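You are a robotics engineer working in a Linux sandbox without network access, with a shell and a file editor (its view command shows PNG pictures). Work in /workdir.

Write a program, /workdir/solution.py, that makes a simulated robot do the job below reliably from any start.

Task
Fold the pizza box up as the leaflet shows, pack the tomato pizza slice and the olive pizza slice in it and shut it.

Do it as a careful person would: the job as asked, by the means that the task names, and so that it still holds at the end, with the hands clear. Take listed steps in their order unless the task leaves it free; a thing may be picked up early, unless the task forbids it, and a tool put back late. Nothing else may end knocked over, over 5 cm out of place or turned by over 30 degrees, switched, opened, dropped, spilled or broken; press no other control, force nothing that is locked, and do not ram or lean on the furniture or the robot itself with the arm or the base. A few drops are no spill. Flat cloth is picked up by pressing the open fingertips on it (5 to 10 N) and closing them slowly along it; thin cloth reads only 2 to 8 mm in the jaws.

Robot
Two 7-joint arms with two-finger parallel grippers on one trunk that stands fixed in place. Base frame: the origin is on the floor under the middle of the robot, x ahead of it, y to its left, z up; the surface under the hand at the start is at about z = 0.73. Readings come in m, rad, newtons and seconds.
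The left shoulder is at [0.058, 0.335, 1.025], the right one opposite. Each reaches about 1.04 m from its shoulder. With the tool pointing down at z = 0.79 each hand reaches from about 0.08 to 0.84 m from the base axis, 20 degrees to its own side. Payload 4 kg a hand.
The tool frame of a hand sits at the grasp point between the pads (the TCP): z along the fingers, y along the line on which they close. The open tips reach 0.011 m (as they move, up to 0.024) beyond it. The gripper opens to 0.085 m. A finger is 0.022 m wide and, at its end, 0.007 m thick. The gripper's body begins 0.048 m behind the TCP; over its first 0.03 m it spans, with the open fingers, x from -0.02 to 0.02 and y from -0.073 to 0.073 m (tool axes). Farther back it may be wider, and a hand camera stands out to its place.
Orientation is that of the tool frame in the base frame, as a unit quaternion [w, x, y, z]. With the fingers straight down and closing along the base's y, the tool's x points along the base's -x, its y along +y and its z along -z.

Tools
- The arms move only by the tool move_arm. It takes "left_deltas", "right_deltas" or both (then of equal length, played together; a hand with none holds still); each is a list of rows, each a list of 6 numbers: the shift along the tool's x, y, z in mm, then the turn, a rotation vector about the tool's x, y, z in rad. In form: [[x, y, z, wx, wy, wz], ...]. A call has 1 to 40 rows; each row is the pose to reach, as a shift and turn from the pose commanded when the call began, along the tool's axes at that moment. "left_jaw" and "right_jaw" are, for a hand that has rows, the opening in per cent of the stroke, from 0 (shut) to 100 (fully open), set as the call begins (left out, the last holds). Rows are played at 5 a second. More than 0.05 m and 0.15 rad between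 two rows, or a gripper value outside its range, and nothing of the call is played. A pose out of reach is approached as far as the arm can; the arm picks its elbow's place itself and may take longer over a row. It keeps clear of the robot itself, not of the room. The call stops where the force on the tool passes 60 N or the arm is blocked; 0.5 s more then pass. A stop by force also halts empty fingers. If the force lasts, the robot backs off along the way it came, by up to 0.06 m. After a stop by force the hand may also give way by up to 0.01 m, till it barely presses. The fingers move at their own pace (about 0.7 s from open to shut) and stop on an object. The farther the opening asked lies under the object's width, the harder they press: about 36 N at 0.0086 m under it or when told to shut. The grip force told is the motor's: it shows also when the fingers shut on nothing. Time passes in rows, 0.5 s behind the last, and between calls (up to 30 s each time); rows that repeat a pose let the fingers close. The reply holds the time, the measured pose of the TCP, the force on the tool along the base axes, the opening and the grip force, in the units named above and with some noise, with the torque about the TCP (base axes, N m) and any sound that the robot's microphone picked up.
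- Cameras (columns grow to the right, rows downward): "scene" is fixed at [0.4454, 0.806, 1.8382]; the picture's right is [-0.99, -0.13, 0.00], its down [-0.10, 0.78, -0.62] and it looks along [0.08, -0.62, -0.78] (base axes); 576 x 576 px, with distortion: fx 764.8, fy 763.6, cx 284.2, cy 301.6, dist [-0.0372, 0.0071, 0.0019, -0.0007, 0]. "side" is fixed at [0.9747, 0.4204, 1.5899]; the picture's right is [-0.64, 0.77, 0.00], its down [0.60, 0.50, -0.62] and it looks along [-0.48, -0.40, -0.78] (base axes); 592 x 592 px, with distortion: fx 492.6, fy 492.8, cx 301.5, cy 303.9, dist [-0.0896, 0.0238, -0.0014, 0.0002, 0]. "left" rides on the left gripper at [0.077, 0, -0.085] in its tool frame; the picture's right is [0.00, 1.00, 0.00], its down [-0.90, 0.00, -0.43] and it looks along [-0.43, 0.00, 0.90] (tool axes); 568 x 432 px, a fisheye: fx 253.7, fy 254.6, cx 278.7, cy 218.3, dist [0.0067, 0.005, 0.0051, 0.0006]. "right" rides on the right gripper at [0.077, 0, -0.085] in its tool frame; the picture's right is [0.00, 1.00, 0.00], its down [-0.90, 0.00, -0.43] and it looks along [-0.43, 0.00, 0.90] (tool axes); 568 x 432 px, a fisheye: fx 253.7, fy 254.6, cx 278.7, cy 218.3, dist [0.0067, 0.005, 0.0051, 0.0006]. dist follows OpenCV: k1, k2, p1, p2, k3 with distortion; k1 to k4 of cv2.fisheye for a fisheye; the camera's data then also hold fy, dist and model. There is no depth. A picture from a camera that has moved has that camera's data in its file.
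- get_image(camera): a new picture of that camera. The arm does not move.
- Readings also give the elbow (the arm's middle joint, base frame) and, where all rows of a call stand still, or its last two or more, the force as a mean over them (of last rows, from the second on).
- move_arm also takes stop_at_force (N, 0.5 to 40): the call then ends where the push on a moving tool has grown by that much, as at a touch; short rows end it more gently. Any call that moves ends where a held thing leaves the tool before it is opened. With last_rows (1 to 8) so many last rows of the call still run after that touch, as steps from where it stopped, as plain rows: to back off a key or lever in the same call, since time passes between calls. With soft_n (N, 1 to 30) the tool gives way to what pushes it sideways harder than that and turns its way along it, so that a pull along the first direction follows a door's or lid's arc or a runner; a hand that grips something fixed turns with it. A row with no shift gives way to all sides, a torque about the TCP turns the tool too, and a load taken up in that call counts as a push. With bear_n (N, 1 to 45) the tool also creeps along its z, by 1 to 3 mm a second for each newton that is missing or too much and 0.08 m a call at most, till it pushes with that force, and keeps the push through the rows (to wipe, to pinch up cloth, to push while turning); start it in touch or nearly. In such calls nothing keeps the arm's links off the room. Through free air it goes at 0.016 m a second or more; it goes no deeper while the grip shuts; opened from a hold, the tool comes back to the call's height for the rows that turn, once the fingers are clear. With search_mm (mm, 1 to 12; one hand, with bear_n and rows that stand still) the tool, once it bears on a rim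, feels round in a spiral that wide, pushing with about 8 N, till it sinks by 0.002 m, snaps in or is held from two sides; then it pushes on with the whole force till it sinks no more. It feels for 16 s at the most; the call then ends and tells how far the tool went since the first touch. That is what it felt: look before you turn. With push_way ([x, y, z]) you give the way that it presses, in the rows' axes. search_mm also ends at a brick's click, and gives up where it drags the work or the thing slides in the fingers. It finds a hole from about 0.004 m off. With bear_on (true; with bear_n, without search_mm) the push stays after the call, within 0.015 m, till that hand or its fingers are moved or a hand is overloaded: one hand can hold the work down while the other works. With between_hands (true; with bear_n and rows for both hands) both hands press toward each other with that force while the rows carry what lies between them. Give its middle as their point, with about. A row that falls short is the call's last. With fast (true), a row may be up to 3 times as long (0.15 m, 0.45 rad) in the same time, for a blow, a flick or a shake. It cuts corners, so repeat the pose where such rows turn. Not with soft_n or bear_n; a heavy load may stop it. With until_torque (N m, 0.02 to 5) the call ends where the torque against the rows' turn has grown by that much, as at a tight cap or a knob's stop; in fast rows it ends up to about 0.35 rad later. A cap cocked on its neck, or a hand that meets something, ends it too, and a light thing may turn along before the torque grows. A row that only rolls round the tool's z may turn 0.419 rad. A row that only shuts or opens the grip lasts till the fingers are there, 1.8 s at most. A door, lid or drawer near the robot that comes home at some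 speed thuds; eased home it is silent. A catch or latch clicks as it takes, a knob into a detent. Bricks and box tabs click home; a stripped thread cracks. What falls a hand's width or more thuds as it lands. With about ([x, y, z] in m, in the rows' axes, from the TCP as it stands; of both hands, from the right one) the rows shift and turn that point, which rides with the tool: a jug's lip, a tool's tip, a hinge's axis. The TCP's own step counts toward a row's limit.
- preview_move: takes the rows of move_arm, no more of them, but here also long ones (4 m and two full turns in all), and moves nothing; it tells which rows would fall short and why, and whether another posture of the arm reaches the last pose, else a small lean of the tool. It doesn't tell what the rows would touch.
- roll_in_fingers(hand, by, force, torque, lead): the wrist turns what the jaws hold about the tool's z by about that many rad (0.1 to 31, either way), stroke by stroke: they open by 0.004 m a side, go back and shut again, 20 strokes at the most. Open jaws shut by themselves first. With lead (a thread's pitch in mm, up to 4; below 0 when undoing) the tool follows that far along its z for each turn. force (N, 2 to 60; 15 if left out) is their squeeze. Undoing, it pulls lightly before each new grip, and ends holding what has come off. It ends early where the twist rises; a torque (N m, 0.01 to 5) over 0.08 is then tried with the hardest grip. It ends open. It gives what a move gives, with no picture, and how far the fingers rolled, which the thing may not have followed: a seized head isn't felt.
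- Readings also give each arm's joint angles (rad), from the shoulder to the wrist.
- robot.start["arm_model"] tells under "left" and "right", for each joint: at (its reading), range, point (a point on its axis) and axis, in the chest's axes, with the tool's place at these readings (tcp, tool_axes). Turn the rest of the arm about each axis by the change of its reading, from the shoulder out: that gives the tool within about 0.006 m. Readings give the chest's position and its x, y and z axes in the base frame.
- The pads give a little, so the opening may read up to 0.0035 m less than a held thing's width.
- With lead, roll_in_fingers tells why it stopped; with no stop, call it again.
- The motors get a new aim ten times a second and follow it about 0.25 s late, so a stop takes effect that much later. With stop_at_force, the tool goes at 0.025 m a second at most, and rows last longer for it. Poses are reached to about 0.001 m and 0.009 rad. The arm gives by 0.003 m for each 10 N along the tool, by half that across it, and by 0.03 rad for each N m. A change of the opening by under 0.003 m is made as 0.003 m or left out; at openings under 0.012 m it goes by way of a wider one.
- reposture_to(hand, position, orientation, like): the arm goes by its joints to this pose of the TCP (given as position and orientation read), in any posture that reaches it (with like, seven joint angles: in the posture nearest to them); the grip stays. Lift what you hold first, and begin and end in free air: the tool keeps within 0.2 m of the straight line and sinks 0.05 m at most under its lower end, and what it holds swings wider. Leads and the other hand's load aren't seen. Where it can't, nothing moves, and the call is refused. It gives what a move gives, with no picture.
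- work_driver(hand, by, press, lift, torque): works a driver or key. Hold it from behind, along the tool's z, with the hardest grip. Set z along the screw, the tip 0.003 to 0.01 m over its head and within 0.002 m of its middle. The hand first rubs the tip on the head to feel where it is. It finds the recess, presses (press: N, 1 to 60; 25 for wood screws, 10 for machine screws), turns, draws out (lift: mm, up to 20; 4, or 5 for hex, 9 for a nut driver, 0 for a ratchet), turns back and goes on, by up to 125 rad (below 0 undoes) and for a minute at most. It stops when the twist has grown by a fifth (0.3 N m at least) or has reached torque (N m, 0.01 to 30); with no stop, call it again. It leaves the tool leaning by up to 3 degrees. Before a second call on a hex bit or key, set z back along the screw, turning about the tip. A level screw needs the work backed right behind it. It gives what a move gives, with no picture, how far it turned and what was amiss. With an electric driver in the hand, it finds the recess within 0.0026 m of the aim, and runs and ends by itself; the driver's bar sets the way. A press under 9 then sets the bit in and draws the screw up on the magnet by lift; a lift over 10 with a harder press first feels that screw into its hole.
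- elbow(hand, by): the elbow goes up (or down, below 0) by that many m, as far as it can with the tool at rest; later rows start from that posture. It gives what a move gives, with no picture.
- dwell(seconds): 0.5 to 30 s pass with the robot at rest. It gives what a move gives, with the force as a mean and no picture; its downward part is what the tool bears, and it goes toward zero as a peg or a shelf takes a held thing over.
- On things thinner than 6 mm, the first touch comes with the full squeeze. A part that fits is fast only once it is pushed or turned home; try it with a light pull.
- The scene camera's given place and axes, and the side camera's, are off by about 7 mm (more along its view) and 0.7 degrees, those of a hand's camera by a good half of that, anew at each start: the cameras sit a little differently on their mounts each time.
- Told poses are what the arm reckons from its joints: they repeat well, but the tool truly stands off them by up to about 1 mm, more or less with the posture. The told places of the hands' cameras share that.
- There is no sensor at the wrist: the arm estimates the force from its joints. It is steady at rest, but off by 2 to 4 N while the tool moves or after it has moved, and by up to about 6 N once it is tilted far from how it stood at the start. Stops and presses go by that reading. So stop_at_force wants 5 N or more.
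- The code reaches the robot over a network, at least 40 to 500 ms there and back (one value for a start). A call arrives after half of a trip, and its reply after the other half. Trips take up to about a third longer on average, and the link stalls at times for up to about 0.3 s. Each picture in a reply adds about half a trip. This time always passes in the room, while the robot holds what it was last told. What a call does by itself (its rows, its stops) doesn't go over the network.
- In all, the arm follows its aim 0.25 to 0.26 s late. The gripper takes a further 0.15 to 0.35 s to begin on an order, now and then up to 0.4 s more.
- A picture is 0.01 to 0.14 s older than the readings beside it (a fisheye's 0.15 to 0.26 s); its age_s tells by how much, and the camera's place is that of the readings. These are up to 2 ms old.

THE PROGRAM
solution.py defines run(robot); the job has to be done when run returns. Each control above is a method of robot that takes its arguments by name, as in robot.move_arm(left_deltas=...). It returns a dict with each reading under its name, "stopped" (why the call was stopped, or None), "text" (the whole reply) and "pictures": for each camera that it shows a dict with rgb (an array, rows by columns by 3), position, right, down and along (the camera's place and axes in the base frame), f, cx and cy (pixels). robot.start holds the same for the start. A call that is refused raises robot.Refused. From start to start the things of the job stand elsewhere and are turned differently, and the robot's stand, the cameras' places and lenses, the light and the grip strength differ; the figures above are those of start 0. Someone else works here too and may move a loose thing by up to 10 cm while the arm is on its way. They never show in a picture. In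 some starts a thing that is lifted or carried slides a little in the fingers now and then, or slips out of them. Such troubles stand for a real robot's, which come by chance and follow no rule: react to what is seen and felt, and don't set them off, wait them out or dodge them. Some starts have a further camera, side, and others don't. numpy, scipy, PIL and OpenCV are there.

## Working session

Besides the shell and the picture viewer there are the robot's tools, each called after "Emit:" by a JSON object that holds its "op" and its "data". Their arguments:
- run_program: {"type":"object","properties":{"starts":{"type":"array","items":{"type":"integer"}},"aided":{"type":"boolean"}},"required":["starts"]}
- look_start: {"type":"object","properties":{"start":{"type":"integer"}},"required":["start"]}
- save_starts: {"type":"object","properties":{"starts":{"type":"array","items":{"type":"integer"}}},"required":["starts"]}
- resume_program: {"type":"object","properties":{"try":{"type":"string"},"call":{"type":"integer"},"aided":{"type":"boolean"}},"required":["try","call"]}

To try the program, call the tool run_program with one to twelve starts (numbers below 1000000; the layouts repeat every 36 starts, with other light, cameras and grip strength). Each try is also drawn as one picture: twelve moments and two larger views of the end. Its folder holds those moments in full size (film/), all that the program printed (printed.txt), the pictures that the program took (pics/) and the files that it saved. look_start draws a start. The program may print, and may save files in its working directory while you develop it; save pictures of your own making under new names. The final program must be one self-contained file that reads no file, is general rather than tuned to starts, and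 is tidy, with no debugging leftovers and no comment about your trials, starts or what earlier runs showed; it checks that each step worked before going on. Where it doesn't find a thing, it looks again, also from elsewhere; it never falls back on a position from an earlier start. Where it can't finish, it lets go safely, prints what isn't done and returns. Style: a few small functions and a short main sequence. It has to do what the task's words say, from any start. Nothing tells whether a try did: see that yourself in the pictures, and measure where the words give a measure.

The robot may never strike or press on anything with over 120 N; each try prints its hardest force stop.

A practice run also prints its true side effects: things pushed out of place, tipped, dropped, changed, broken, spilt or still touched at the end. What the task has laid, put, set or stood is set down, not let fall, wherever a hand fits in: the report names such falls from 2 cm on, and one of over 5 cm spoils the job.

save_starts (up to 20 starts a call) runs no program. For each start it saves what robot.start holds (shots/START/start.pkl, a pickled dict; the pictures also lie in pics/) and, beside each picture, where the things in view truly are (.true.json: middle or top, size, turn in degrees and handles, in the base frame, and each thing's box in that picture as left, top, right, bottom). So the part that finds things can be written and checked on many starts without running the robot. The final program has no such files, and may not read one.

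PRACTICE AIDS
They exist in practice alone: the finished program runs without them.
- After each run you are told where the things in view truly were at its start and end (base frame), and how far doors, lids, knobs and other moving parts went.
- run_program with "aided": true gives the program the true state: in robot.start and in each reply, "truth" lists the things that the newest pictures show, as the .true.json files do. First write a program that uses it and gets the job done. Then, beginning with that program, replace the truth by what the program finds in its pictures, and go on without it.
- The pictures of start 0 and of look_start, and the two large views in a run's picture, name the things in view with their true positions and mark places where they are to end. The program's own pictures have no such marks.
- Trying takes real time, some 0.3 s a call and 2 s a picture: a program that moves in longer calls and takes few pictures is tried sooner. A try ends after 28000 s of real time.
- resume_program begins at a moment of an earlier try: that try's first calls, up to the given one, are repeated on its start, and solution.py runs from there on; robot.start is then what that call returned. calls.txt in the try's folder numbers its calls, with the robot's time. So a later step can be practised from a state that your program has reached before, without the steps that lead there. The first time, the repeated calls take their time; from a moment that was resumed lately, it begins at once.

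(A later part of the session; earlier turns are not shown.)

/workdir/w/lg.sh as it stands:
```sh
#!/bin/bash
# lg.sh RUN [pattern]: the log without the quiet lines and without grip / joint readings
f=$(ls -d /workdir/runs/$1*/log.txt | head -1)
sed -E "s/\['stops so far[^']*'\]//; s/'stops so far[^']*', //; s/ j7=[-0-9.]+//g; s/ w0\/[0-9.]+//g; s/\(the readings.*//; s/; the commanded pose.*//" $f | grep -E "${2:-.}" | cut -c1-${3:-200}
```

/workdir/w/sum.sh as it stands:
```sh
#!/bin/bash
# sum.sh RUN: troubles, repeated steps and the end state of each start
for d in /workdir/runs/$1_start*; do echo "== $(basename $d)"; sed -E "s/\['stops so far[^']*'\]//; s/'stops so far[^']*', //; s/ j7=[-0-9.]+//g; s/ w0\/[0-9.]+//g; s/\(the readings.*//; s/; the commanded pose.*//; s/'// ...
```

Emit:
{"op": "run_program", "data": {"starts": [114,132,142,135,130,122,138,108], "aided": true}}

```text
start 114: the program ran to its end; ended at 344 s after 157 calls; force stops 0; side effects: none; picture: runs/058_start114/film.png
truly, at the start (base frame, m): pizza box middle [0.46, -0.281, 0.731], turned -173.0 degrees; tomato pizza slice middle [0.608, 0.043, 0.75], turned -154.0 degrees; pizza box inside top [0.46, -0.282, 0.732], turned -173.0 degrees; olive pizza slice middle [0.568, 0.119, 0.75], turned -149.0 degrees; serving board middle [0.588, 0.081, 0.736], turned 118.0 degrees; pizza box back wall middle [0.476, -0.401, 0.731], turned to -0.0 degrees (shut 90.0, open 0.0); pizza box left back ear middle [0.591, -0.385, 0.731], turned to 0.0 degrees (shut 90.0, open 0.0); pizza box lid middle [0.491, -0.517, 0.731], turned to 0.0 degrees (shut 90.0, open 0.0); pizza box right back ear middle [0.36, -0.415, 0.731], turned to 0.0 degrees (shut 90.0, open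 0.0); pizza box left side middle [0.576, -0.266, 0.731], turned to 0.0 degrees (shut 90.0, open 0.0); pizza box left lid wing middle [0.599, -0.507, 0.731], turned to 0.0 degrees (shut 90.0, open 0.0); pizza box right side middle [0.344, -0.296, 0.731], turned to -0.0 degrees (shut 90.0, open 0.0); pizza box right lid wing middle [0.384, -0.535, 0.731], turned to 0.0 degrees (shut 90.0, open 0.0); pizza box inner wall middle [0.438, -0.106, 0.731], turned to -0.0 degrees (shut 90.0, open 0.0); pizza box left front ear middle [0.56, -0.146, 0.731], turned to -0.0 degrees (shut 90.0, open 0.0); pizza box wall top middle [0.441, -0.133, 0.731], turned to -0.0 degrees (shut 90.0, open 0.0)
truly, at the end (base frame, m): pizza box middle [0.504, -0.296, 0.731], turned -179.0 degrees; tomato pizza slice middle [0.608, 0.043, 0.75], turned -154.0 degrees; pizza box inside top [0.504, -0.297, 0.732], turned -179.0 degrees; olive pizza slice middle [0.568, 0.119, 0.75], turned -149.0 degrees; pizza box wall top middle [0.503, -0.203, 0.783], turned to 97.1 degrees (shut 90.0, open 0.0); pizza box left front ear middle [0.564, -0.203, 0.757], turned to 89.6 degrees (shut 90.0, open 0.0); pizza box inner wall middle [0.503, -0.206, 0.757], turned to 83.2 degrees (shut 90.0, open 0.0); pizza box front wall middle [0.503, -0.201, 0.757], turned to 89.5 degrees (shut 90.0, open 0.0); pizza box left side middle [0.595, -0.295, 0.757], turned to 89.9 degrees (shut 90.0, open 0.0); pizza box right front ear middle [0.441, -0.204, 0.757], turned to 89.6 degrees (shut 90.0, open 0.0); pizza box right side middle [0.412, -0.297, 0.757], turned to 89.9 degrees (shut 90.0, open 0.0); pizza box right back ear middle [0.441, -0.386, 0.757], turned to 94.6 degrees (shut 90.0, open 0.0); pizza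 box left back ear middle [0.568, -0.386, 0.757], turned to 93.4 degrees (shut 90.0, open 0.0); pizza box back wall middle [0.505, -0.416, 0.731], turned to -0.3 degrees (shut 90.0, open 0.0); pizza box leaflet middle [0.805, -0.282, 0.863], turned -93.0 degrees; pizza box lid middle [0.506, -0.533, 0.731], turned to 0.2 degrees (shut 90.0, open 0.0)
truly, parts that move: pizza box back wall turns from 90 (shut) to 0 (open) degrees: -0 at the start, -3.7 to 0.3 on the way, -0.3 at the end; pizza box left back ear turns from 90 (shut) to 0 (open) degrees: 0 at the start, -27.7 to 158.2 on the way, 93.4 at the end; pizza box lid turns from 90 (shut) to 0 (open) degrees: 0 at the start, -0.5 to 0.2 on the way, 0.2 at the end; pizza box right back ear turns from 90 (shut) to 0 (open) degrees: 0 at the start, -27.7 to 159.7 on the way, 94.6 at the end; pizza box left side turns from 90 (shut) to 0 (open) degrees: 0 at the start, 0 to 149 on the way, 89.9 at the end; pizza box left lid wing turns from 90 (shut) to 0 (open) degrees: 0 at the start, 0 to 0.1 on the way, 0.1 at the end; pizza box right side turns from 90 (shut) to 0 (open) degrees: -0 at the start, -0 to 149.9 on the way, 89.9 at the end; pizza box right lid wing turns from 90 (shut) to 0 (open) degrees: 0 at the start, 0 to 0.1 on the way, 0.1 at the end

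start 132: the program ran to its end; ended at 713 s after 348 calls; force stops 0; side effects: none; picture: runs/058_start132/film.png
truly, at the start (base frame, m): pizza box middle [0.458, -0.316, 0.731], turned -165.0 degrees; tomato pizza slice middle [0.474, 0.057, 0.75], turned 110.0 degrees; pizza box inside top [0.458, -0.317, 0.732], turned -165.0 degrees; olive pizza slice middle [0.554, 0.089, 0.75], turned 115.0 degrees; bottle pump middle [0.551, 0.42, 0.796], turned 0.0 degrees; palm brush middle [0.63, 0.425, 0.774], turned 90.0 degrees; small wooden board middle [0.635, 0.495, 0.771], turned -90.0 degrees; pizza box right side middle [0.344, -0.346, 0.731], turned to 0.0 degrees (shut 90.0, open 0.0); pizza box front wall middle [0.426, -0.199, 0.731], turned to -0.0 degrees (shut 90.0, open 0.0); pizza box back wall middle [0.489, -0.433, 0.731], turned to -0.0 degrees (shut 90.0, open 0.0); pizza box left side middle [0.571, -0.286, 0.731], turned to 0.0 degrees (shut 90.0, open 0.0); pizza box wall top middle [0.419, -0.172, 0.731], turned to -0.0 degrees (shut 90.0, open 0.0); pizza box right front ear middle [0.313, -0.229, 0.731], turned to -0.0 degrees (shut 90.0, open 0.0); pizza box right back ear middle [0.376, -0.462, 0.731], turned to 0.0 degrees (shut 90.0, open 0.0); pizza box inner wall middle [0.412, -0.145, 0.731], turned to -0.0 degrees (shut 90.0, open 0.0); pizza box left front ear middle [0.539, -0.168, 0.731], turned to -0.0 degrees (shut 90.0, open 0.0)
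truly, at the end (base frame, m): pizza box middle [0.338, -0.166, 0.731], turned -180.0 degrees; tomato pizza slice middle [0.338, -0.217, 0.74], turned -179.0 degrees; pizza box inside top [0.338, -0.167, 0.732], turned -180.0 degrees; olive pizza slice middle [0.336, -0.145, 0.74], turned -180.0 degrees; pizza box wall top middle [0.337, -0.074, 0.783], turned to 93.3 degrees (shut 90.0, open 0.0); pizza box lid middle [0.338, -0.171, 0.781], turned to 93.4 degrees (shut 90.0, open 0.0); pizza box front wall middle [0.337, -0.071, 0.757], turned to 89.5 degrees (shut 90.0, open 0.0); pizza box inner wall middle [0.337, -0.076, 0.757], turned to 85.9 degrees (shut 90.0, open 0.0); pizza box lid flap middle [0.338, -0.08, 0.757], turned to 86.5 degrees (shut 90.0, open 0.0); pizza box right front ear middle [0.276, -0.074, 0.757], turned to 89.8 degrees (shut 90.0, open 0.0); pizza box left front ear middle [0.399, -0.073, 0.757], turned to 89.6 degrees (shut 90.0, open 0.0); pizza box back wall middle [0.339, -0.262, 0.757], turned to 87.9 degrees (shut 90.0, open 0.0); pizza box right lid wing middle [0.252, -0.169, 0.76], turned to 94.6 degrees (shut 90.0, open 0.0); pizza box right back ear middle [0.276, -0.258, 0.757], turned to 91.9 degrees (shut 90.0, open 0.0); pizza box right side middle [0.247, -0.167, 0.757], turned to 90.3 degrees (shut 90.0, open 0.0); pizza box left back ear middle [0.402, -0.257, 0.757], turned to 91.5 degrees (shut 90.0, open 0.0)
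truly, parts that move: pizza box right side turns from 90 (shut) to 0 (open) degrees: 0 at the start, 0 to 150 on the way, 90.3 at the end; pizza box front wall turns from 90 (shut) to 0 (open) degrees: -0 at the start, -0.1 to 90.6 on the way, 89.5 at the end; pizza box back wall turns from 90 (shut) to 0 (open) degrees: -0 at the start, -2.2 to 90.5 on the way, 87.9 at the end; pizza box left side turns from 90 (shut) to 0 (open) degrees: 0 at the start, 0 to 149.9 on the way, 89.8 at the end; pizza box wall top turns from 90 (shut) to 0 (open) degrees: -0 at the start, -0 to 100.4 on the way, 93.3 at the end; pizza box right front ear turns from 90 (shut) to 0 (open) degrees: -0 at the start, -27.7 to 169 on the way, 89.8 at the end; pizza box right back ear turns from 90 (shut) to 0 (open) degrees: 0 at the start, -27.7 to 160.3 on the way, 91.9 at the end; pizza box inner wall turns from 90 (shut) to 0 (open) degrees: -0 at the start, -0 to 106.6 on the way, 85.9 at the end

start 142: the program ran to its end; ended at 735 s after 335 calls; force stops 0; side effects: none; picture: runs/058_start142/film.png
truly, at the start (base frame, m): pizza box middle [0.387, -0.286, 0.731], turned 178.0 degrees; tomato pizza slice middle [0.384, 0.073, 0.75], turned 152.0 degrees; pizza box inside top [0.387, -0.287, 0.732], turned 178.0 degrees; olive pizza slice middle [0.421, 0.15, 0.75], turned 157.0 degrees; pizza box left side middle [0.504, -0.291, 0.731], turned to 0.0 degrees (shut 90.0, open 0.0); pizza box left back ear middle [0.499, -0.411, 0.731], turned to 0.0 degrees (shut 90.0, open 0.0); pizza box leaflet middle [0.732, -0.177, 0.863], turned -94.0 degrees; pizza box left front ear middle [0.509, -0.169, 0.731], turned to -0.0 degrees (shut 90.0,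 open 0.0); serving board middle [0.403, 0.111, 0.736], turned 64.0 degrees; pizza box back wall middle [0.382, -0.407, 0.731], turned to -0.0 degrees (shut 90.0, open 0.0); pizza box front wall middle [0.392, -0.165, 0.731], turned to -0.0 degrees (shut 90.0, open 0.0); pizza box left lid wing middle [0.486, -0.532, 0.731], turned to 0.0 degrees (shut 90.0, open 0.0); pizza box wall top middle [0.393, -0.137, 0.731], turned to -0.0 degrees (shut 90.0, open 0.0); pizza box inner wall middle [0.394, -0.109, 0.731], turned to -0.0 degrees (shut 90.0, open 0.0); pizza box lid middle [0.378, -0.524, 0.731], turned to 0.0 degrees (shut 90.0, open 0.0); pizza box right side middle [0.27, -0.281, 0.731], turned to 0.0 degrees (shut 90.0, open 0.0)
truly, at the end (base frame, m): pizza box middle [0.344, -0.138, 0.731], turned 179.0 degrees; tomato pizza slice middle [0.347, -0.197, 0.74], turned 179.0 degrees; pizza box inside top [0.344, -0.139, 0.732], turned 179.0 degrees; olive pizza slice middle [0.345, -0.122, 0.74], turned 179.0 degrees; pizza box wall top middle [0.345, -0.045, 0.783], turned to 94.2 degrees (shut 90.0, open 0.0); pizza box lid middle [0.344, -0.144, 0.782], turned to 92.9 degrees (shut 90.0, open 0.0); pizza box lid flap middle [0.345, -0.052, 0.759], turned to 86.9 degrees (shut 90.0, open 0.0); pizza box front wall middle [0.345, -0.043, 0.757], turned to 89.5 degrees (shut 90.0, open 0.0); pizza box right front ear middle [0.283, -0.045, 0.757], turned to 89.6 degrees (shut 90.0, open 0.0); pizza box inner wall middle [0.345, -0.048, 0.757], turned to 85.0 degrees (shut 90.0, open 0.0); pizza box left front ear middle [0.407, -0.046, 0.757], turned to 89.6 degrees (shut 90.0, open 0.0); pizza box right lid wing middle [0.257, -0.139, 0.761], turned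 to 91.0 degrees (shut 90.0, open 0.0); pizza box back wall middle [0.343, -0.234, 0.757], turned to 87.7 degrees (shut 90.0, open 0.0); pizza box right side middle [0.253, -0.137, 0.757], turned to 89.8 degrees (shut 90.0, open 0.0); pizza box left back ear middle [0.407, -0.231, 0.757], turned to 89.5 degrees (shut 90.0, open 0.0); pizza box left lid wing middle [0.43, -0.141, 0.761], turned to 94.0 degrees (shut 90.0, open 0.0)
truly, parts that move: pizza box left side turns from 90 (shut) to 0 (open) degrees: 0 at the start, 0 to 149.7 on the way, 89.8 at the end; pizza box left back ear turns from 90 (shut) to 0 (open) degrees: 0 at the start, -27.7 to 156.7 on the way, 89.5 at the end; pizza box left front ear turns from 90 (shut) to 0 (open) degrees: -0 at the start, -27.7 to 153.1 on the way, 89.6 at the end; pizza box back wall turns from 90 (shut) to 0 (open) degrees: -0 at the start, -2 to 90.5 on the way, 87.7 at the end; pizza box front wall turns from 90 (shut) to 0 (open) degrees: -0 at the start, -0.1 to 90.6 on the way, 89.5 at the end; pizza box left lid wing turns from 90 (shut) to 0 (open) degrees: 0 at the start, 0 to 158.3 on the way, 94 at the end; pizza box wall top turns from 90 (shut) to 0 (open) degrees: -0 at the start, -0 to 103 on the way, 94.2 at the end; pizza box inner wall turns from 90 (shut) to 0 (open) degrees: -0 at the start, -0 to 105.7 on the way, 85 at the end

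start 135: the program ran to its end; ended at 868 s after 378 calls; force stops 0; side effects: none; picture: runs/058_start135/film.png
truly, at the start (base frame, m): pizza box middle [0.493, -0.16, 0.731], turned 39.0 degrees; tomato pizza slice middle [0.411, 0.23, 0.75], turned 179.0 degrees; pizza box inside top [0.493, -0.159, 0.732], turned 39.0 degrees; olive pizza slice middle [0.41, 0.316, 0.75], turned -176.0 degrees; pizza box front wall middle [0.569, -0.255, 0.731], turned to -0.0 degrees (shut 90.0, open 0.0); pizza box wall top middle [0.587, -0.277, 0.731], turned to -0.0 degrees (shut 90.0, open 0.0); pizza box left side middle [0.402, -0.233, 0.731], turned to 0.0 degrees (shut 90.0, open 0.0); pizza box right side middle [0.585, -0.087, 0.731], turned to -0.0 degrees (shut 90.0, open 0.0); pizza box left front ear middle [0.478, -0.328, 0.731], turned to -0.0 degrees (shut 90.0, open 0.0); pizza box inner wall middle [0.604, -0.298, 0.731], turned to -0.0 degrees (shut 90.0, open 0.0); pizza box right front ear middle [0.66, -0.182, 0.731], turned to -0.0 degrees (shut 90.0, open 0.0); pizza box back wall middle [0.418, -0.066, 0.731], turned to -0.0 degrees (shut 90.0, open 0.0); pizza box left back ear middle [0.327, -0.139, 0.731], turned to 0.0 degrees (shut 90.0, open 0.0); pizza box right back ear middle [0.51, 0.006, 0.731], turned to 0.0 degrees (shut 90.0, open 0.0); serving board middle [0.411, 0.273, 0.736], turned 91.0 degrees; pizza box lid middle [0.345, 0.025, 0.731], turned to -0.0 degrees (shut 90.0, open 0.0)
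truly, at the end (base frame, m): pizza box middle [0.39, -0.01, 0.731], turned -180.0 degrees; tomato pizza slice middle [0.392, -0.062, 0.74], turned -180.0 degrees; pizza box inside top [0.39, -0.011, 0.732], turned -180.0 degrees; olive pizza slice middle [0.392, 0.012, 0.74], turned -177.0 degrees; pizza box wall top middle [0.39, 0.082, 0.783], turned to 93.8 degrees (shut 90.0, open 0.0); pizza box lid middle [0.39, -0.016, 0.781], turned to 93.2 degrees (shut 90.0, open 0.0); pizza box lid flap middle [0.39, 0.076, 0.758], turned to 86.7 degrees (shut 90.0, open 0.0); pizza box front wall middle [0.39, 0.085, 0.757], turned to 89.5 degrees (shut 90.0, open 0.0); pizza box inner wall middle [0.39, 0.079, 0.757], turned to 85.4 degrees (shut 90.0, open 0.0); pizza box right front ear middle [0.328, 0.082, 0.757], turned to 89.6 degrees (shut 90.0, open 0.0); pizza box left front ear middle [0.452, 0.082, 0.757], turned to 89.6 degrees (shut 90.0, open 0.0); pizza box right lid wing middle [0.304, -0.013, 0.761], turned to 92.3 degrees (shut 90.0, open 0.0); pizza box back wall middle [0.391, -0.106, 0.757], turned to 87.7 degrees (shut 90.0, open 0.0); pizza box right back ear middle [0.327, -0.103, 0.757], turned to 89.5 degrees (shut 90.0, open 0.0); pizza box right side middle [0.299, -0.011, 0.757], turned to 89.9 degrees (shut 90.0, open 0.0); pizza box left back ear middle [0.454, -0.102, 0.757], turned to 89.5 degrees (shut 90.0, open 0.0)
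truly, parts that move: pizza box front wall turns from 90 (shut) to 0 (open) degrees: -0 at the start, -0.1 to 90.6 on the way, 89.5 at the end; pizza box wall top turns from 90 (shut) to 0 (open) degrees: -0 at the start, -0 to 103 on the way, 93.8 at the end; pizza box left side turns from 90 (shut) to 0 (open) degrees: 0 at the start, 0 to 149.5 on the way, 89.7 at the end; pizza box right side turns from 90 (shut) to 0 (open) degrees: -0 at the start, -0 to 149.9 on the way, 89.9 at the end; pizza box left front ear turns from 90 (shut) to 0 (open) degrees: -0 at the start, -27.7 to 157.1 on the way, 89.6 at the end; pizza box inner wall turns from 90 (shut) to 0 (open) degrees: -0 at the start, -0 to 106 on the way, 85.4 at the end; pizza box right front ear turns from 90 (shut) to 0 (open) degrees: -0 at the start, -27.7 to 168.7 on the way, 89.6 at the end; pizza box back wall turns from 90 (shut) to 0 (open) degrees: -0 at the start, -3.8 to 90.5 on the way, 87.7 at the end

start 130: the program ran to its end; ended at 746 s after 336 calls; force stops 0; side effects: none; picture: runs/058_start130/film.png
truly, at the start (base frame, m): pizza box middle [0.333, -0.035, 0.731], turned 179.0 degrees; tomato pizza slice middle [0.335, 0.295, 0.751], turned 18.0 degrees; pizza box inside top [0.333, -0.036, 0.732], turned 179.0 degrees; olive pizza slice middle [0.364, 0.214, 0.752], turned 23.0 degrees; pizza box left side middle [0.45, -0.038, 0.731], turned to -0.0 degrees (shut 90.0, open 0.0); pizza box left front ear middle [0.452, 0.084, 0.731], turned to -0.0 degrees (shut 90.0, open 0.0); pizza box leaflet middle [0.681, -0.051, 0.863], turned -78.0 degrees; pizza box left back ear middle [0.447, -0.158, 0.731], turned to 0.0 degrees (shut 90.0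, open 0.0); pizza box front wall middle [0.336, 0.086, 0.731], turned to 0.0 degrees (shut 90.0, open 0.0); pizza box wall top middle [0.336, 0.114, 0.731], turned to -0.1 degrees (shut 90.0, open 0.0); bottle pump middle [0.501, 0.57, 0.796], turned 0.0 degrees; pizza box back wall middle [0.33, -0.156, 0.731], turned to 0.0 degrees (shut 90.0, open 0.0); pizza box inner wall middle [0.337, 0.142, 0.731], turned to -0.1 degrees (shut 90.0, open 0.0); pizza box right side middle [0.216, -0.032, 0.731], turned to 0.0 degrees (shut 90.0, open 0.0); pizza box left lid wing middle [0.436, -0.279, 0.731], turned to -0.0 degrees (shut 90.0, open 0.0); pizza box right front ear middle [0.219, 0.089, 0.731], turned to -0.0 degrees (shut 90.0, open 0.0)
truly, at the end (base frame, m): pizza box middle [0.308, -0.01, 0.731], turned -180.0 degrees; tomato pizza slice middle [0.309, -0.058, 0.74], turned 2.0 degrees; pizza box inside top [0.308, -0.011, 0.732], turned -180.0 degrees; olive pizza slice middle [0.309, 0.02, 0.74], turned 0.0 degrees; pizza box wall top middle [0.308, 0.083, 0.783], turned to 94.0 degrees (shut 90.0, open 0.0); pizza box lid middle [0.308, -0.015, 0.78], turned to 93.8 degrees (shut 90.0, open 0.0); pizza box front wall middle [0.308, 0.085, 0.757], turned to 89.5 degrees (shut 90.0, open 0.0); pizza box inner wall middle [0.308, 0.08, 0.757], turned to 85.2 degrees (shut 90.0, open 0.0); pizza box right front ear middle [0.246, 0.082, 0.756], turned to 89.6 degrees (shut 90.0, open 0.0); pizza box lid flap middle [0.308, 0.076, 0.756], turned to 86.1 degrees (shut 90.0, open 0.0); pizza box left front ear middle [0.369, 0.083, 0.757], turned to 89.6 degrees (shut 90.0, open 0.0); pizza box back wall middle [0.308, -0.106, 0.757], turned to 87.8 degrees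 (shut 90.0, open 0.0); pizza box right lid wing middle [0.222, -0.013, 0.76], turned to 93.8 degrees (shut 90.0, open 0.0); pizza box right back ear middle [0.246, -0.102, 0.756], turned to 89.9 degrees (shut 90.0, open 0.0); pizza box right side middle [0.217, -0.01, 0.757], turned to 90.8 degrees (shut 90.0, open 0.0); pizza box left back ear middle [0.372, -0.102, 0.757], turned to 89.6 degrees (shut 90.0, open 0.0)
truly, parts that move: pizza box left side turns from 90 (shut) to 0 (open) degrees: -0 at the start, -0 to 149.8 on the way, 89.8 at the end; pizza box left front ear turns from 90 (shut) to 0 (open) degrees: -0 at the start, -27.7 to 159.4 on the way, 89.6 at the end; pizza box left back ear turns from 90 (shut) to 0 (open) degrees: 0 at the start, -27.7 to 156.1 on the way, 89.6 at the end; pizza box front wall turns from 90 (shut) to 0 (open) degrees: 0 at the start, -0.1 to 90.6 on the way, 89.5 at the end; pizza box wall top turns from 90 (shut) to 0 (open) degrees: -0.1 at the start, -0.1 to 100.1 on the way, 94 at the end; pizza box back wall turns from 90 (shut) to 0 (open) degrees: 0 at the start, -3.6 to 90.5 on the way, 87.8 at the end; pizza box inner wall turns from 90 (shut) to 0 (open) degrees: -0.1 at the start, -0.1 to 105.6 on the way, 85.2 at the end; pizza box right side turns from 90 (shut) to 0 (open) degrees: 0 at the start, 0 to 150.3 on the way, 90.8 at the end

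start 122: the program ran to its end; ended at 725 s after 333 calls; force stops 0; side effects: none; picture: runs/058_start122/film.png
truly, at the start (base frame, m): pizza box middle [0.41, -0.141, 0.731], turned -160.0 degrees; tomato pizza slice middle [0.414, 0.141, 0.751], turned 77.0 degrees; pizza box inside top [0.41, -0.142, 0.732], turned -160.0 degrees; olive pizza slice middle [0.499, 0.125, 0.751], turned 82.0 degrees; pizza box left back ear middle [0.56, -0.214, 0.731], turned to 0.0 degrees (shut 90.0, open 0.0); pizza box back wall middle [0.451, -0.254, 0.731], turned to 0.0 degrees (shut 90.0, open 0.0); serving board middle [0.456, 0.133, 0.737], turned -11.0 degrees; pizza box leaflet middle [0.722, -0.124, 0.863], turned -85.0 degrees; pizza box left side middle [0.52, -0.101, 0.731], turned to 0.1 degrees (shut 90.0, open 0.0); pizza box left lid wing middle [0.594, -0.331, 0.731], turned to 0.0 degrees (shut 90.0, open 0.0); pizza box lid middle [0.491, -0.364, 0.731], turned to 0.0 degrees (shut 90.0, open 0.0); pizza box left front ear middle [0.478, 0.013, 0.731], turned to 0.6 degrees (shut 90.0, open 0.0); pizza box inner wall middle [0.349, 0.025, 0.731], turned to -0.0 degrees (shut 90.0, open 0.0); pizza box right back ear middle [0.341, -0.294, 0.731], turned to 0.0 degrees (shut 90.0, open 0.0); pizza box wall top middle [0.359, -0.001, 0.731], turned to -0.0 degrees (shut 90.0, open 0.0); pizza box front wall middle [0.368, -0.027, 0.731], turned to -0.1 degrees (shut 90.0, open 0.0)
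truly, at the end (base frame, m): pizza box middle [0.342, -0.097, 0.731], turned 180.0 degrees; tomato pizza slice middle [0.342, -0.15, 0.74], turned 179.0 degrees; pizza box inside top [0.342, -0.098, 0.732], turned 180.0 degrees; olive pizza slice middle [0.342, -0.077, 0.74], turned -179.0 degrees; pizza box wall top middle [0.343, -0.005, 0.783], turned to 93.8 degrees (shut 90.0, open 0.0); pizza box lid middle [0.342, -0.103, 0.782], turned to 93.0 degrees (shut 90.0, open 0.0); pizza box lid flap middle [0.343, -0.011, 0.759], turned to 86.9 degrees (shut 90.0, open 0.0); pizza box front wall middle [0.343, -0.002, 0.757], turned to 89.5 degrees (shut 90.0, open 0.0); pizza box inner wall middle [0.343, -0.007, 0.757], turned to 85.4 degrees (shut 90.0, open 0.0); pizza box right front ear middle [0.281, -0.004, 0.757], turned to 89.6 degrees (shut 90.0, open 0.0); pizza box left front ear middle [0.404, -0.005, 0.757], turned to 89.6 degrees (shut 90.0, open 0.0); pizza box right lid wing middle [0.256, -0.098, 0.761], turned to 94.7 degrees (shut 90.0, open 0.0); pizza box back wall middle [0.341, -0.193, 0.757], turned to 87.7 degrees (shut 90.0, open 0.0); pizza box right side middle [0.251, -0.096, 0.757], turned to 89.7 degrees (shut 90.0, open 0.0); pizza box right back ear middle [0.278, -0.189, 0.757], turned to 89.5 degrees (shut 90.0, open 0.0); pizza box left back ear middle [0.404, -0.19, 0.757], turned to 89.5 degrees (shut 90.0, open 0.0)
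truly, parts that move: pizza box left back ear turns from 90 (shut) to 0 (open) degrees: 0 at the start, -27.7 to 155.7 on the way, 89.5 at the end; pizza box back wall turns from 90 (shut) to 0 (open) degrees: 0 at the start, -2.3 to 90.5 on the way, 87.7 at the end; pizza box left side turns from 90 (shut) to 0 (open) degrees: 0.1 at the start, 0.1 to 150 on the way, 89.8 at the end; pizza box left lid wing turns from 90 (shut) to 0 (open) degrees: 0 at the start, 0 to 159.8 on the way, 94.5 at the end; pizza box lid turns from 90 (shut) to 0 (open) degrees: 0 at the start, -2.6 to 93 on the way, 93 at the end; pizza box left front ear turns from 90 (shut) to 0 (open) degrees: 0.6 at the start, -27.7 to 157.5 on the way, 89.6 at the end; pizza box inner wall turns from 90 (shut) to 0 (open) degrees: -0 at the start, -0 to 106.7 on the way, 85.4 at the end; pizza box right back ear turns from 90 (shut) to 0 (open) degrees: 0 at the start, -25.2 to 157.4 on the way, 89.5 at the end

start 138: the program ran to its end; ended at 846 s after 411 calls; force stops 0; side effects: none; picture: runs/058_start138/film.png
truly, at the start (base frame, m): pizza box middle [0.436, -0.1, 0.731], turned 164.0 degrees; tomato pizza slice middle [0.518, 0.231, 0.751], turned -59.0 degrees; pizza box inside top [0.436, -0.101, 0.732], turned 164.0 degrees; olive pizza slice middle [0.446, 0.184, 0.752], turned -54.0 degrees; pizza box left side middle [0.549, -0.133, 0.731], turned to -0.0 degrees (shut 90.0, open 0.0); pizza box left back ear middle [0.515, -0.248, 0.731], turned to 0.0 degrees (shut 90.0, open 0.0); pizza box back wall middle [0.403, -0.216, 0.731], turned to 0.0 degrees (shut 90.0, open 0.0); serving board middle [0.482, 0.207, 0.737], turned -147.0 degrees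; pizza box leaflet middle [0.78, -0.242, 0.863], turned -89.0 degrees; pizza box left front ear middle [0.582, -0.016, 0.731], turned to -0.0 degrees (shut 90.0, open 0.0); pizza box inner wall middle [0.486, 0.07, 0.731], turned to -0.1 degrees (shut 90.0, open 0.0); pizza box front wall middle [0.47, 0.016, 0.731], turned to -0.1 degrees (shut 90.0, open 0.0); pizza box left lid wing middle [0.473, -0.362, 0.731], turned to -0.0 degrees (shut 90.0, open 0.0); pizza box right front ear middle [0.358, 0.049, 0.731], turned to -0.0 degrees (shut 90.0, open 0.0); pizza box wall top middle [0.478, 0.043, 0.731], turned to -0.1 degrees (shut 90.0, open 0.0); pizza box lid middle [0.37, -0.328, 0.731], turned to 0.0 degrees (shut 90.0, open 0.0)
truly, at the end (base frame, m): pizza box middle [0.392, -0.043, 0.731], turned 179.0 degrees; tomato pizza slice middle [0.393, -0.094, 0.74], turned -1.0 degrees; pizza box inside top [0.392, -0.045, 0.732], turned 179.0 degrees; olive pizza slice middle [0.39, -0.092, 0.755], turned 0.0 degrees; pizza box wall top middle [0.393, 0.049, 0.783], turned to 94.0 degrees (shut 90.0, open 0.0); pizza box front wall middle [0.393, 0.051, 0.757], turned to 89.5 degrees (shut 90.0, open 0.0); pizza box inner wall middle [0.393, 0.046, 0.757], turned to 85.2 degrees (shut 90.0, open 0.0); pizza box right front ear middle [0.332, 0.05, 0.757], turned to 89.6 degrees (shut 90.0, open 0.0); pizza box right lid wing middle [0.301, -0.283, 0.752], turned to 94.0 degrees (shut 90.0, open 0.0); pizza box left front ear middle [0.455, 0.048, 0.757], turned to 89.6 degrees (shut 90.0, open 0.0); pizza box right side middle [0.301, -0.042, 0.757], turned to 90.0 degrees (shut 90.0, open 0.0); pizza box right back ear middle [0.327, -0.133, 0.757],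 turned to 93.1 degrees (shut 90.0, open 0.0); pizza box lid middle [0.387, -0.281, 0.731], turned to -1.4 degrees (shut 90.0, open 0.0); pizza box left lid wing middle [0.473, -0.287, 0.752], turned to 93.7 degrees (shut 90.0, open 0.0); pizza box left back ear middle [0.453, -0.136, 0.757], turned to 92.1 degrees (shut 90.0, open 0.0); pizza box back wall middle [0.389, -0.164, 0.731], turned to 1.1 degrees (shut 90.0, open 0.0)
truly, parts that move: pizza box left side turns from 90 (shut) to 0 (open) degrees: -0 at the start, -0 to 149.7 on the way, 89.9 at the end; pizza box left back ear turns from 90 (shut) to 0 (open) degrees: 0 at the start, -27.7 to 156.3 on the way, 92.1 at the end; pizza box back wall turns from 90 (shut) to 0 (open) degrees: 0 at the start, -4.1 to 81.1 on the way, 1.1 at the end; pizza box left front ear turns from 90 (shut) to 0 (open) degrees: -0 at the start, -27.7 to 159.7 on the way, 89.6 at the end; pizza box inner wall turns from 90 (shut) to 0 (open) degrees: -0.1 at the start, -0.1 to 105.8 on the way, 85.2 at the end; pizza box front wall turns from 90 (shut) to 0 (open) degrees: -0.1 at the start, -0.1 to 90.5 on the way, 89.5 at the end; pizza box left lid wing turns from 90 (shut) to 0 (open) degrees: -0 at the start, -0 to 157.6 on the way, 93.7 at the end; pizza box right front ear turns from 90 (shut) to 0 (open) degrees: -0 at the start, -29.6 to 161.1 on the way, 89.6 at the end

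start 108: the program ran to its end; ended at 762 s after 333 calls; force stops 0; side effects: none; picture: runs/058_start108/film.png
truly, at the start (base frame, m): pizza box middle [0.588, -0.156, 0.731], turned 171.0 degrees; tomato pizza slice middle [0.506, 0.24, 0.75], turned 77.0 degrees; pizza box inside top [0.588, -0.157, 0.732], turned 171.0 degrees; olive pizza slice middle [0.59, 0.225, 0.75], turned 82.0 degrees; serving board middle [0.548, 0.232, 0.736], turned -11.0 degrees; pizza box right side middle [0.473, -0.137, 0.731], turned to 0.0 degrees (shut 90.0, open 0.0); pizza box right back ear middle [0.454, -0.256, 0.731], turned to 0.0 degrees (shut 90.0, open 0.0); pizza box back wall middle [0.569, -0.275, 0.731], turned to -0.0 degrees (shut 90.0, open 0.0); pizza box right lid wing middle [0.443, -0.377, 0.731], turned to 0.0 degrees (shut 90.0, open 0.0); pizza box right front ear middle [0.493, -0.018, 0.731], turned to -0.0 degrees (shut 90.0, open 0.0); pizza box lid middle [0.55, -0.391, 0.731], turned to 0.0 degrees (shut 90.0, open 0.0); pizza box front wall middle [0.608, -0.037, 0.731], turned to -0.0 degrees (shut 90.0, open 0.0); pizza box left back ear middle [0.684, -0.293, 0.731], turned to 0.0 degrees (shut 90.0, open 0.0); pizza box left side middle [0.704, -0.175, 0.731], turned to 0.0 degrees (shut 90.0, open 0.0); pizza box inner wall middle [0.617, 0.019, 0.731], turned to -0.0 degrees (shut 90.0, open 0.0); pizza box wall top middle [0.612, -0.009, 0.731], turned to -0.0 degrees (shut 90.0, open 0.0)
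truly, at the end (base frame, m): pizza box middle [0.442, -0.009, 0.731], turned 180.0 degrees; tomato pizza slice middle [0.445, -0.059, 0.74], turned -178.0 degrees; pizza box inside top [0.442, -0.01, 0.732], turned 180.0 degrees; olive pizza slice middle [0.444, 0.01, 0.74], turned 179.0 degrees; pizza box wall top middle [0.443, 0.084, 0.783], turned to 93.0 degrees (shut 90.0, open 0.0); pizza box lid middle [0.442, -0.014, 0.783], turned to 91.9 degrees (shut 90.0, open 0.0); pizza box lid flap middle [0.443, 0.078, 0.762], turned to 87.9 degrees (shut 90.0, open 0.0); pizza box front wall middle [0.443, 0.086, 0.757], turned to 89.5 degrees (shut 90.0, open 0.0); pizza box inner wall middle [0.443, 0.081, 0.757], turned to 86.2 degrees (shut 90.0, open 0.0); pizza box right front ear middle [0.381, 0.084, 0.757], turned to 89.6 degrees (shut 90.0, open 0.0); pizza box left front ear middle [0.505, 0.083, 0.757], turned to 89.6 degrees (shut 90.0, open 0.0); pizza box right lid wing middle [0.356, -0.01, 0.763], turned to 92.4 degrees (shut 90.0, open 0.0); pizza box back wall middle [0.442, -0.104, 0.757], turned to 87.7 degrees (shut 90.0, open 0.0); pizza box right side middle [0.351, -0.008, 0.757], turned to 89.7 degrees (shut 90.0, open 0.0); pizza box right back ear middle [0.379, -0.1, 0.757], turned to 90.5 degrees (shut 90.0, open 0.0); pizza box left lid wing middle [0.528, -0.011, 0.763], turned to 94.6 degrees (shut 90.0, open 0.0)
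truly, parts that move: pizza box right side turns from 90 (shut) to 0 (open) degrees: 0 at the start, 0 to 147.4 on the way, 89.7 at the end; pizza box right back ear turns from 90 (shut) to 0 (open) degrees: 0 at the start, -23.4 to 157.5 on the way, 90.5 at the end; pizza box back wall turns from 90 (shut) to 0 (open) degrees: -0 at the start, -4.1 to 90.5 on the way, 87.7 at the end; pizza box right lid wing turns from 90 (shut) to 0 (open) degrees: 0 at the start, 0 to 155.9 on the way, 92.4 at the end; pizza box right front ear turns from 90 (shut) to 0 (open) degrees: -0 at the start, -23.4 to 171.8 on the way, 89.6 at the end; pizza box lid turns from 90 (shut) to 0 (open) degrees: 0 at the start, -2.4 to 91.9 on the way, 91.9 at the end; pizza box front wall turns from 90 (shut) to 0 (open) degrees: -0 at the start, -0.1 to 90.6 on the way, 89.5 at the end; pizza box left back ear turns from 90 (shut) to 0 (open) degrees: 0 at the start, -27.5 to 155.8 on the way, 90.4 at the end
```

```bash
cd /workdir; w/sum.sh 058 | cut -c1-170; w/lg.sh 058_start114 | tail -14 | cut -c1-200; w/lg.sh 058_start138 '^-  slices|#STEP pack|olive' | cut -c1-150
```

```text
== 058_start108
!142 t334 lock_front l F[2, 2, 0] w31/0.7 wtop=84 iwall=60 nside=89 nfear=92 [stopped in row 3 (left hand): the held thing left the tool
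#END call 333 t761 {fwall: 90, wtop: 93, iwall: 86, bwall: 88, lid: 92, flap: 88, nside: 90, nwing: 92, nbear: 90, nfear: 90, fside: 90, fwing: 95, fbear: 90, ffear: 90}
== 058_start114
!154 t338 look.lift l F[-2, 1, 1] w85/0.0 r F[-1, 2, 0]  [left hand out of reach, approached as far as the arm can: row 2 (row 2: joint 4 at its end (1 is at the shoulder
!155 t341 look.lift l F[-1, 1, 1] w85/0.1 r F[-2, 2, 3]  [left hand out of reach, approached as far as the arm can: row 2 (row 2: joint 4 at its end (1 is at the shoulder
Stopped: the box is not seen. Not done: the inner wall, the back wall, the fronts lock, the near wing, the far wing, the flap, packing the slices, shutting the lid.
!157 t344 lift l F[-1, 3, 0] w85/0.0 r F[-1, 2, 3]  [left hand out of reach, approached as far as the arm can: row 1 (row 1: joint 4 at its end (1 is at the shoulder); sh
#END call 157 t344 {fwall: 90, wtop: 97, iwall: 83, bwall: 0, lid: 0, flap: 0, nside: 90, nwing: 0, nbear: 95, nfear: 90, fside: 90, fwing: 0, fbear: 93, ffear: 90}
== 058_start122
#END call 333 t724 {fwall: 90, wtop: 94, iwall: 85, bwall: 88, lid: 93, flap: 87, nside: 90, nwing: 95, nbear: 90, nfear: 90, fside: 90, fwing: 94, fbear: 90, ffear: 90}
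== 058_start130
#END call 336 t746 {fwall: 90, wtop: 94, iwall: 85, bwall: 88, lid: 94, flap: 86, nside: 91, nwing: 94, nbear: 90, nfear: 90, fside: 90, fwing: 94, fbear: 90, ffear: 90}
== 058_start132
*265 see lr [ 339.3 -163.9  180.1] err [-0.4  4.9  0.3] 521 fwing 97/94 
#END call 348 t712 {fwall: 90, wtop: 93, iwall: 86, bwall: 88, lid: 93, flap: 86, nside: 90, nwing: 95, nbear: 92, nfear: 90, fside: 90, fwing: 94, fbear: 92, ffear: 90}
== 058_start135
#END call 378 t867 {fwall: 90, wtop: 94, iwall: 85, bwall: 88, lid: 93, flap: 87, nside: 90, nwing: 92, nbear: 90, nfear: 90, fside: 90, fwing: 94, fbear: 90, ffear: 90}
== 058_start138
!148 t358 lock_front l F[1, 0, -1] w28/0.0 wtop=84 iwall=85 nfear=90 [stopped in row 6 (left hand): the held thing left the tool
!301 t687 put.travel l F[1, 0, 0] w48/0.0 box[391, -43, 731, 179, 0] olive[420, 107, 747, 329, 10] [stopped in row 6 (left hand): the held thing left the tool
!331 t735 pack.put l F[3, 0, 1] w48/2.8 olive[390, -92, 754, 0, 0] [stopped in row 12 (left hand): the held thing left the tool
!332 t736 pack.put l F[2, 0, 2] w48/2.4  ["stopped in row 2 (left hand): the force on the tool changed by as much as was asked
packing the slices: a slice is not in the tray
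packing the slices: a slice is not in the tray
packing the slices: a slice is not in the tray
packing the slices: a slice is not in the tray
Stopped: packing the slices did not work. Not done: packing the slices, shutting the lid.
#END call 411 t846 {fwall: 90, wtop: 94, iwall: 85, bwall: 1, lid: -1, flap: 62, nside: 90, nwing: 94, nbear: 93, nfear: 90, fside: 90, fwing: 94, fbear: 92, ffear: 90}
== 058_start142
!279 t604 pick.grip l F[0, -1, -1] w49/2.1  [stopped in row 7 (left hand): the held thing left the tool
#END call 335 t734 {fwall: 90, wtop: 94, iwall: 85, bwall: 88, lid: 93, flap: 87, nside: 90, nwing: 91, nbear: 90, nfear: 90, fside: 90, fwing: 94, fbear: 90, ffear: 90}
 146 t322 lock_front r F[-1, 1, 3]  
 147 t324 lock_front.bear r F[-7, -4, 44] box[504, -296, 734, 181, 2] 
!148 t326 lock_front.grip l F[-1, 4, 1] w8/0.4 wtop=98 iwall=82 bwall=-4 box[504, -296, 737, 181, 4] ['heard: click, click']
 149 t329 lock_front.wait l F[-1, 4, 1] w8/1.0  
 150 t330 lock_front.lift r F[-1, 2, 5] bwall=-1 box[504, -296, 732, 181, 0] 
 151 t332 lock_front r F[-2, 2, 0]  
 152 t335 lock_front.grip l F[-2, 2, 0] w85/0.0  
 153 t336 lock_front l F[-2, 2, 2] w85/0.0  
!154 t338 look.lift l F[-2, 1, 1] w85/0.0 r F[-1, 2, 0]  ['left hand out of reach, approached as far as the arm can: row 2 (row 2: joint 4 at its end (1 is at the shoulder); short by 0.033 m and 0.0 r
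!155 t341 look.lift l F[-1, 1, 1] w85/0.1 r F[-2, 2, 3]  ['left hand out of reach, approached as far as the arm can: row 2 (row 2: joint 4 at its end (1 is at the shoulder); short by 0.035 m and 0.0 r
Stopped: the box is not seen. Not done: the inner wall, the back wall, the front's lock, the near wing, the far wing, the flap, packing the slices, shutting the lid.
 156 t342 let_go.grip l F[-1, 1, 1] w85/0.0  
!157 t344 lift l F[-1, 3, 0] w85/0.0 r F[-1, 2, 3]  ['left hand out of reach, approached as far as the arm can: row 1 (row 1: joint 4 at its end (1 is at the shoulder); short by 0.012 m and 0.0 rad)']
#END call 157 t344 {'fwall': 90, 'wtop': 97, 'iwall': 83, 'bwall': 0, 'lid': 0, 'flap': 0, 'nside': 90, 'nwing': 0, 'nbear': 95, 'nfear': 90, 'fside': 90, 'fwing': 0, 'fbear': 93, 'ffear': 90}
 1 t1 survey.survey l F[2, -1, -1] w7/1.8 r F[1, -1, 0] box[436, -100, 731, 164, 0] tomato[518, 231, 751, 301, 1] olive[446, 184, 752, 306, 1] board[4
-  slices [([519.0, 231.0, 121.0], 1.54), ([447.0, 184.0, 126.0], 1.27)]
-  slices [([519.0, 230.0, 121.0], 1.48), ([446.0, 184.0, 126.0], 1.2)]
#STEP packing the slices call 266 t624
-  slices [([548.0, 209.0, -1.0], 1.37), ([446.0, 183.0, 125.0], 1.28)]
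-  slices [([448.0, 183.0, 126.0], 1.19), ([520.0, 230.0, 121.0], 1.49)]
-  slices [([445.0, 183.0, 126.0], 1.18), ([517.0, 230.0, 121.0], 1.45)]
-  slices [([391.0, -92.0, 0.0], 1.52), ([445.0, 182.0, 134.0], 1.3)]
-  slices [([446.0, 183.0, 126.0], 1.19)]
-  slices [([445.0, 183.0, 126.0], 1.22)]
 300 t685 pick.lift l F[1, 0, -2] w46/3.4 olive[445, 182, 808, 306, 0] 
!301 t687 put.travel l F[1, 0, 0] w48/0.0 box[391, -43, 731, 179, 0] olive[420, 107, 747, 329, 10] ['stopped in row 6 (left hand): the held thing left
-  slices [([449.0, 147.0, 135.0], 1.41), ([432.0, 124.0, 151.0], 1.21)]
-  slices [([421.0, 107.0, 147.0], 1.28)]
-  slices [([421.0, 106.0, 150.0], 1.22), ([391.0, -90.0, -3.0], 1.53)]
-  slices [([422.0, 109.0, 143.0], 1.28)]
-  slices [([419.0, 107.0, 147.0], 1.3)]
-  slices [([422.0, 106.0, 151.0], 1.22), ([391.0, -87.0, -1.0], 1.54)]
 329 t728 pick.lift l F[2, 0, -2] w48/3.5 olive[419, 107, 805, 330, 10] 
 330 t732 put.travel l F[2, 0, -2] w48/3.5 olive[390, -91, 801, 359, 10] 
!331 t735 pack.put l F[3, 0, 1] w48/2.8 olive[390, -92, 754, 0, 0] ['stopped in row 12 (left hand): the held thing left the tool
-  slices [([389.0, -95.0, 0.0], 1.28)]
-  slices []
-  slices [([388.0, -98.0, 0.0], 1.29)]
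-  slices []
-  slices []
-  slices [([389.0, -94.0, 0.0], 1.27)]
-  slices []
-  slices [([388.0, -98.0, 0.0], 1.28)]
-  slices []
-  slices []
-  slices [([389.0, -95.0, 0.0], 1.27)]
-  slices []
-  slices [([389.0, -98.0, 0.0], 1.28)]
-  slices []
-  slices []
-  slices [([389.0, -95.0, 0.0], 1.28)]
-  slices []
-  slices [([388.0, -97.0, 1.0], 1.29)]
-  slices []
-  slices []
```

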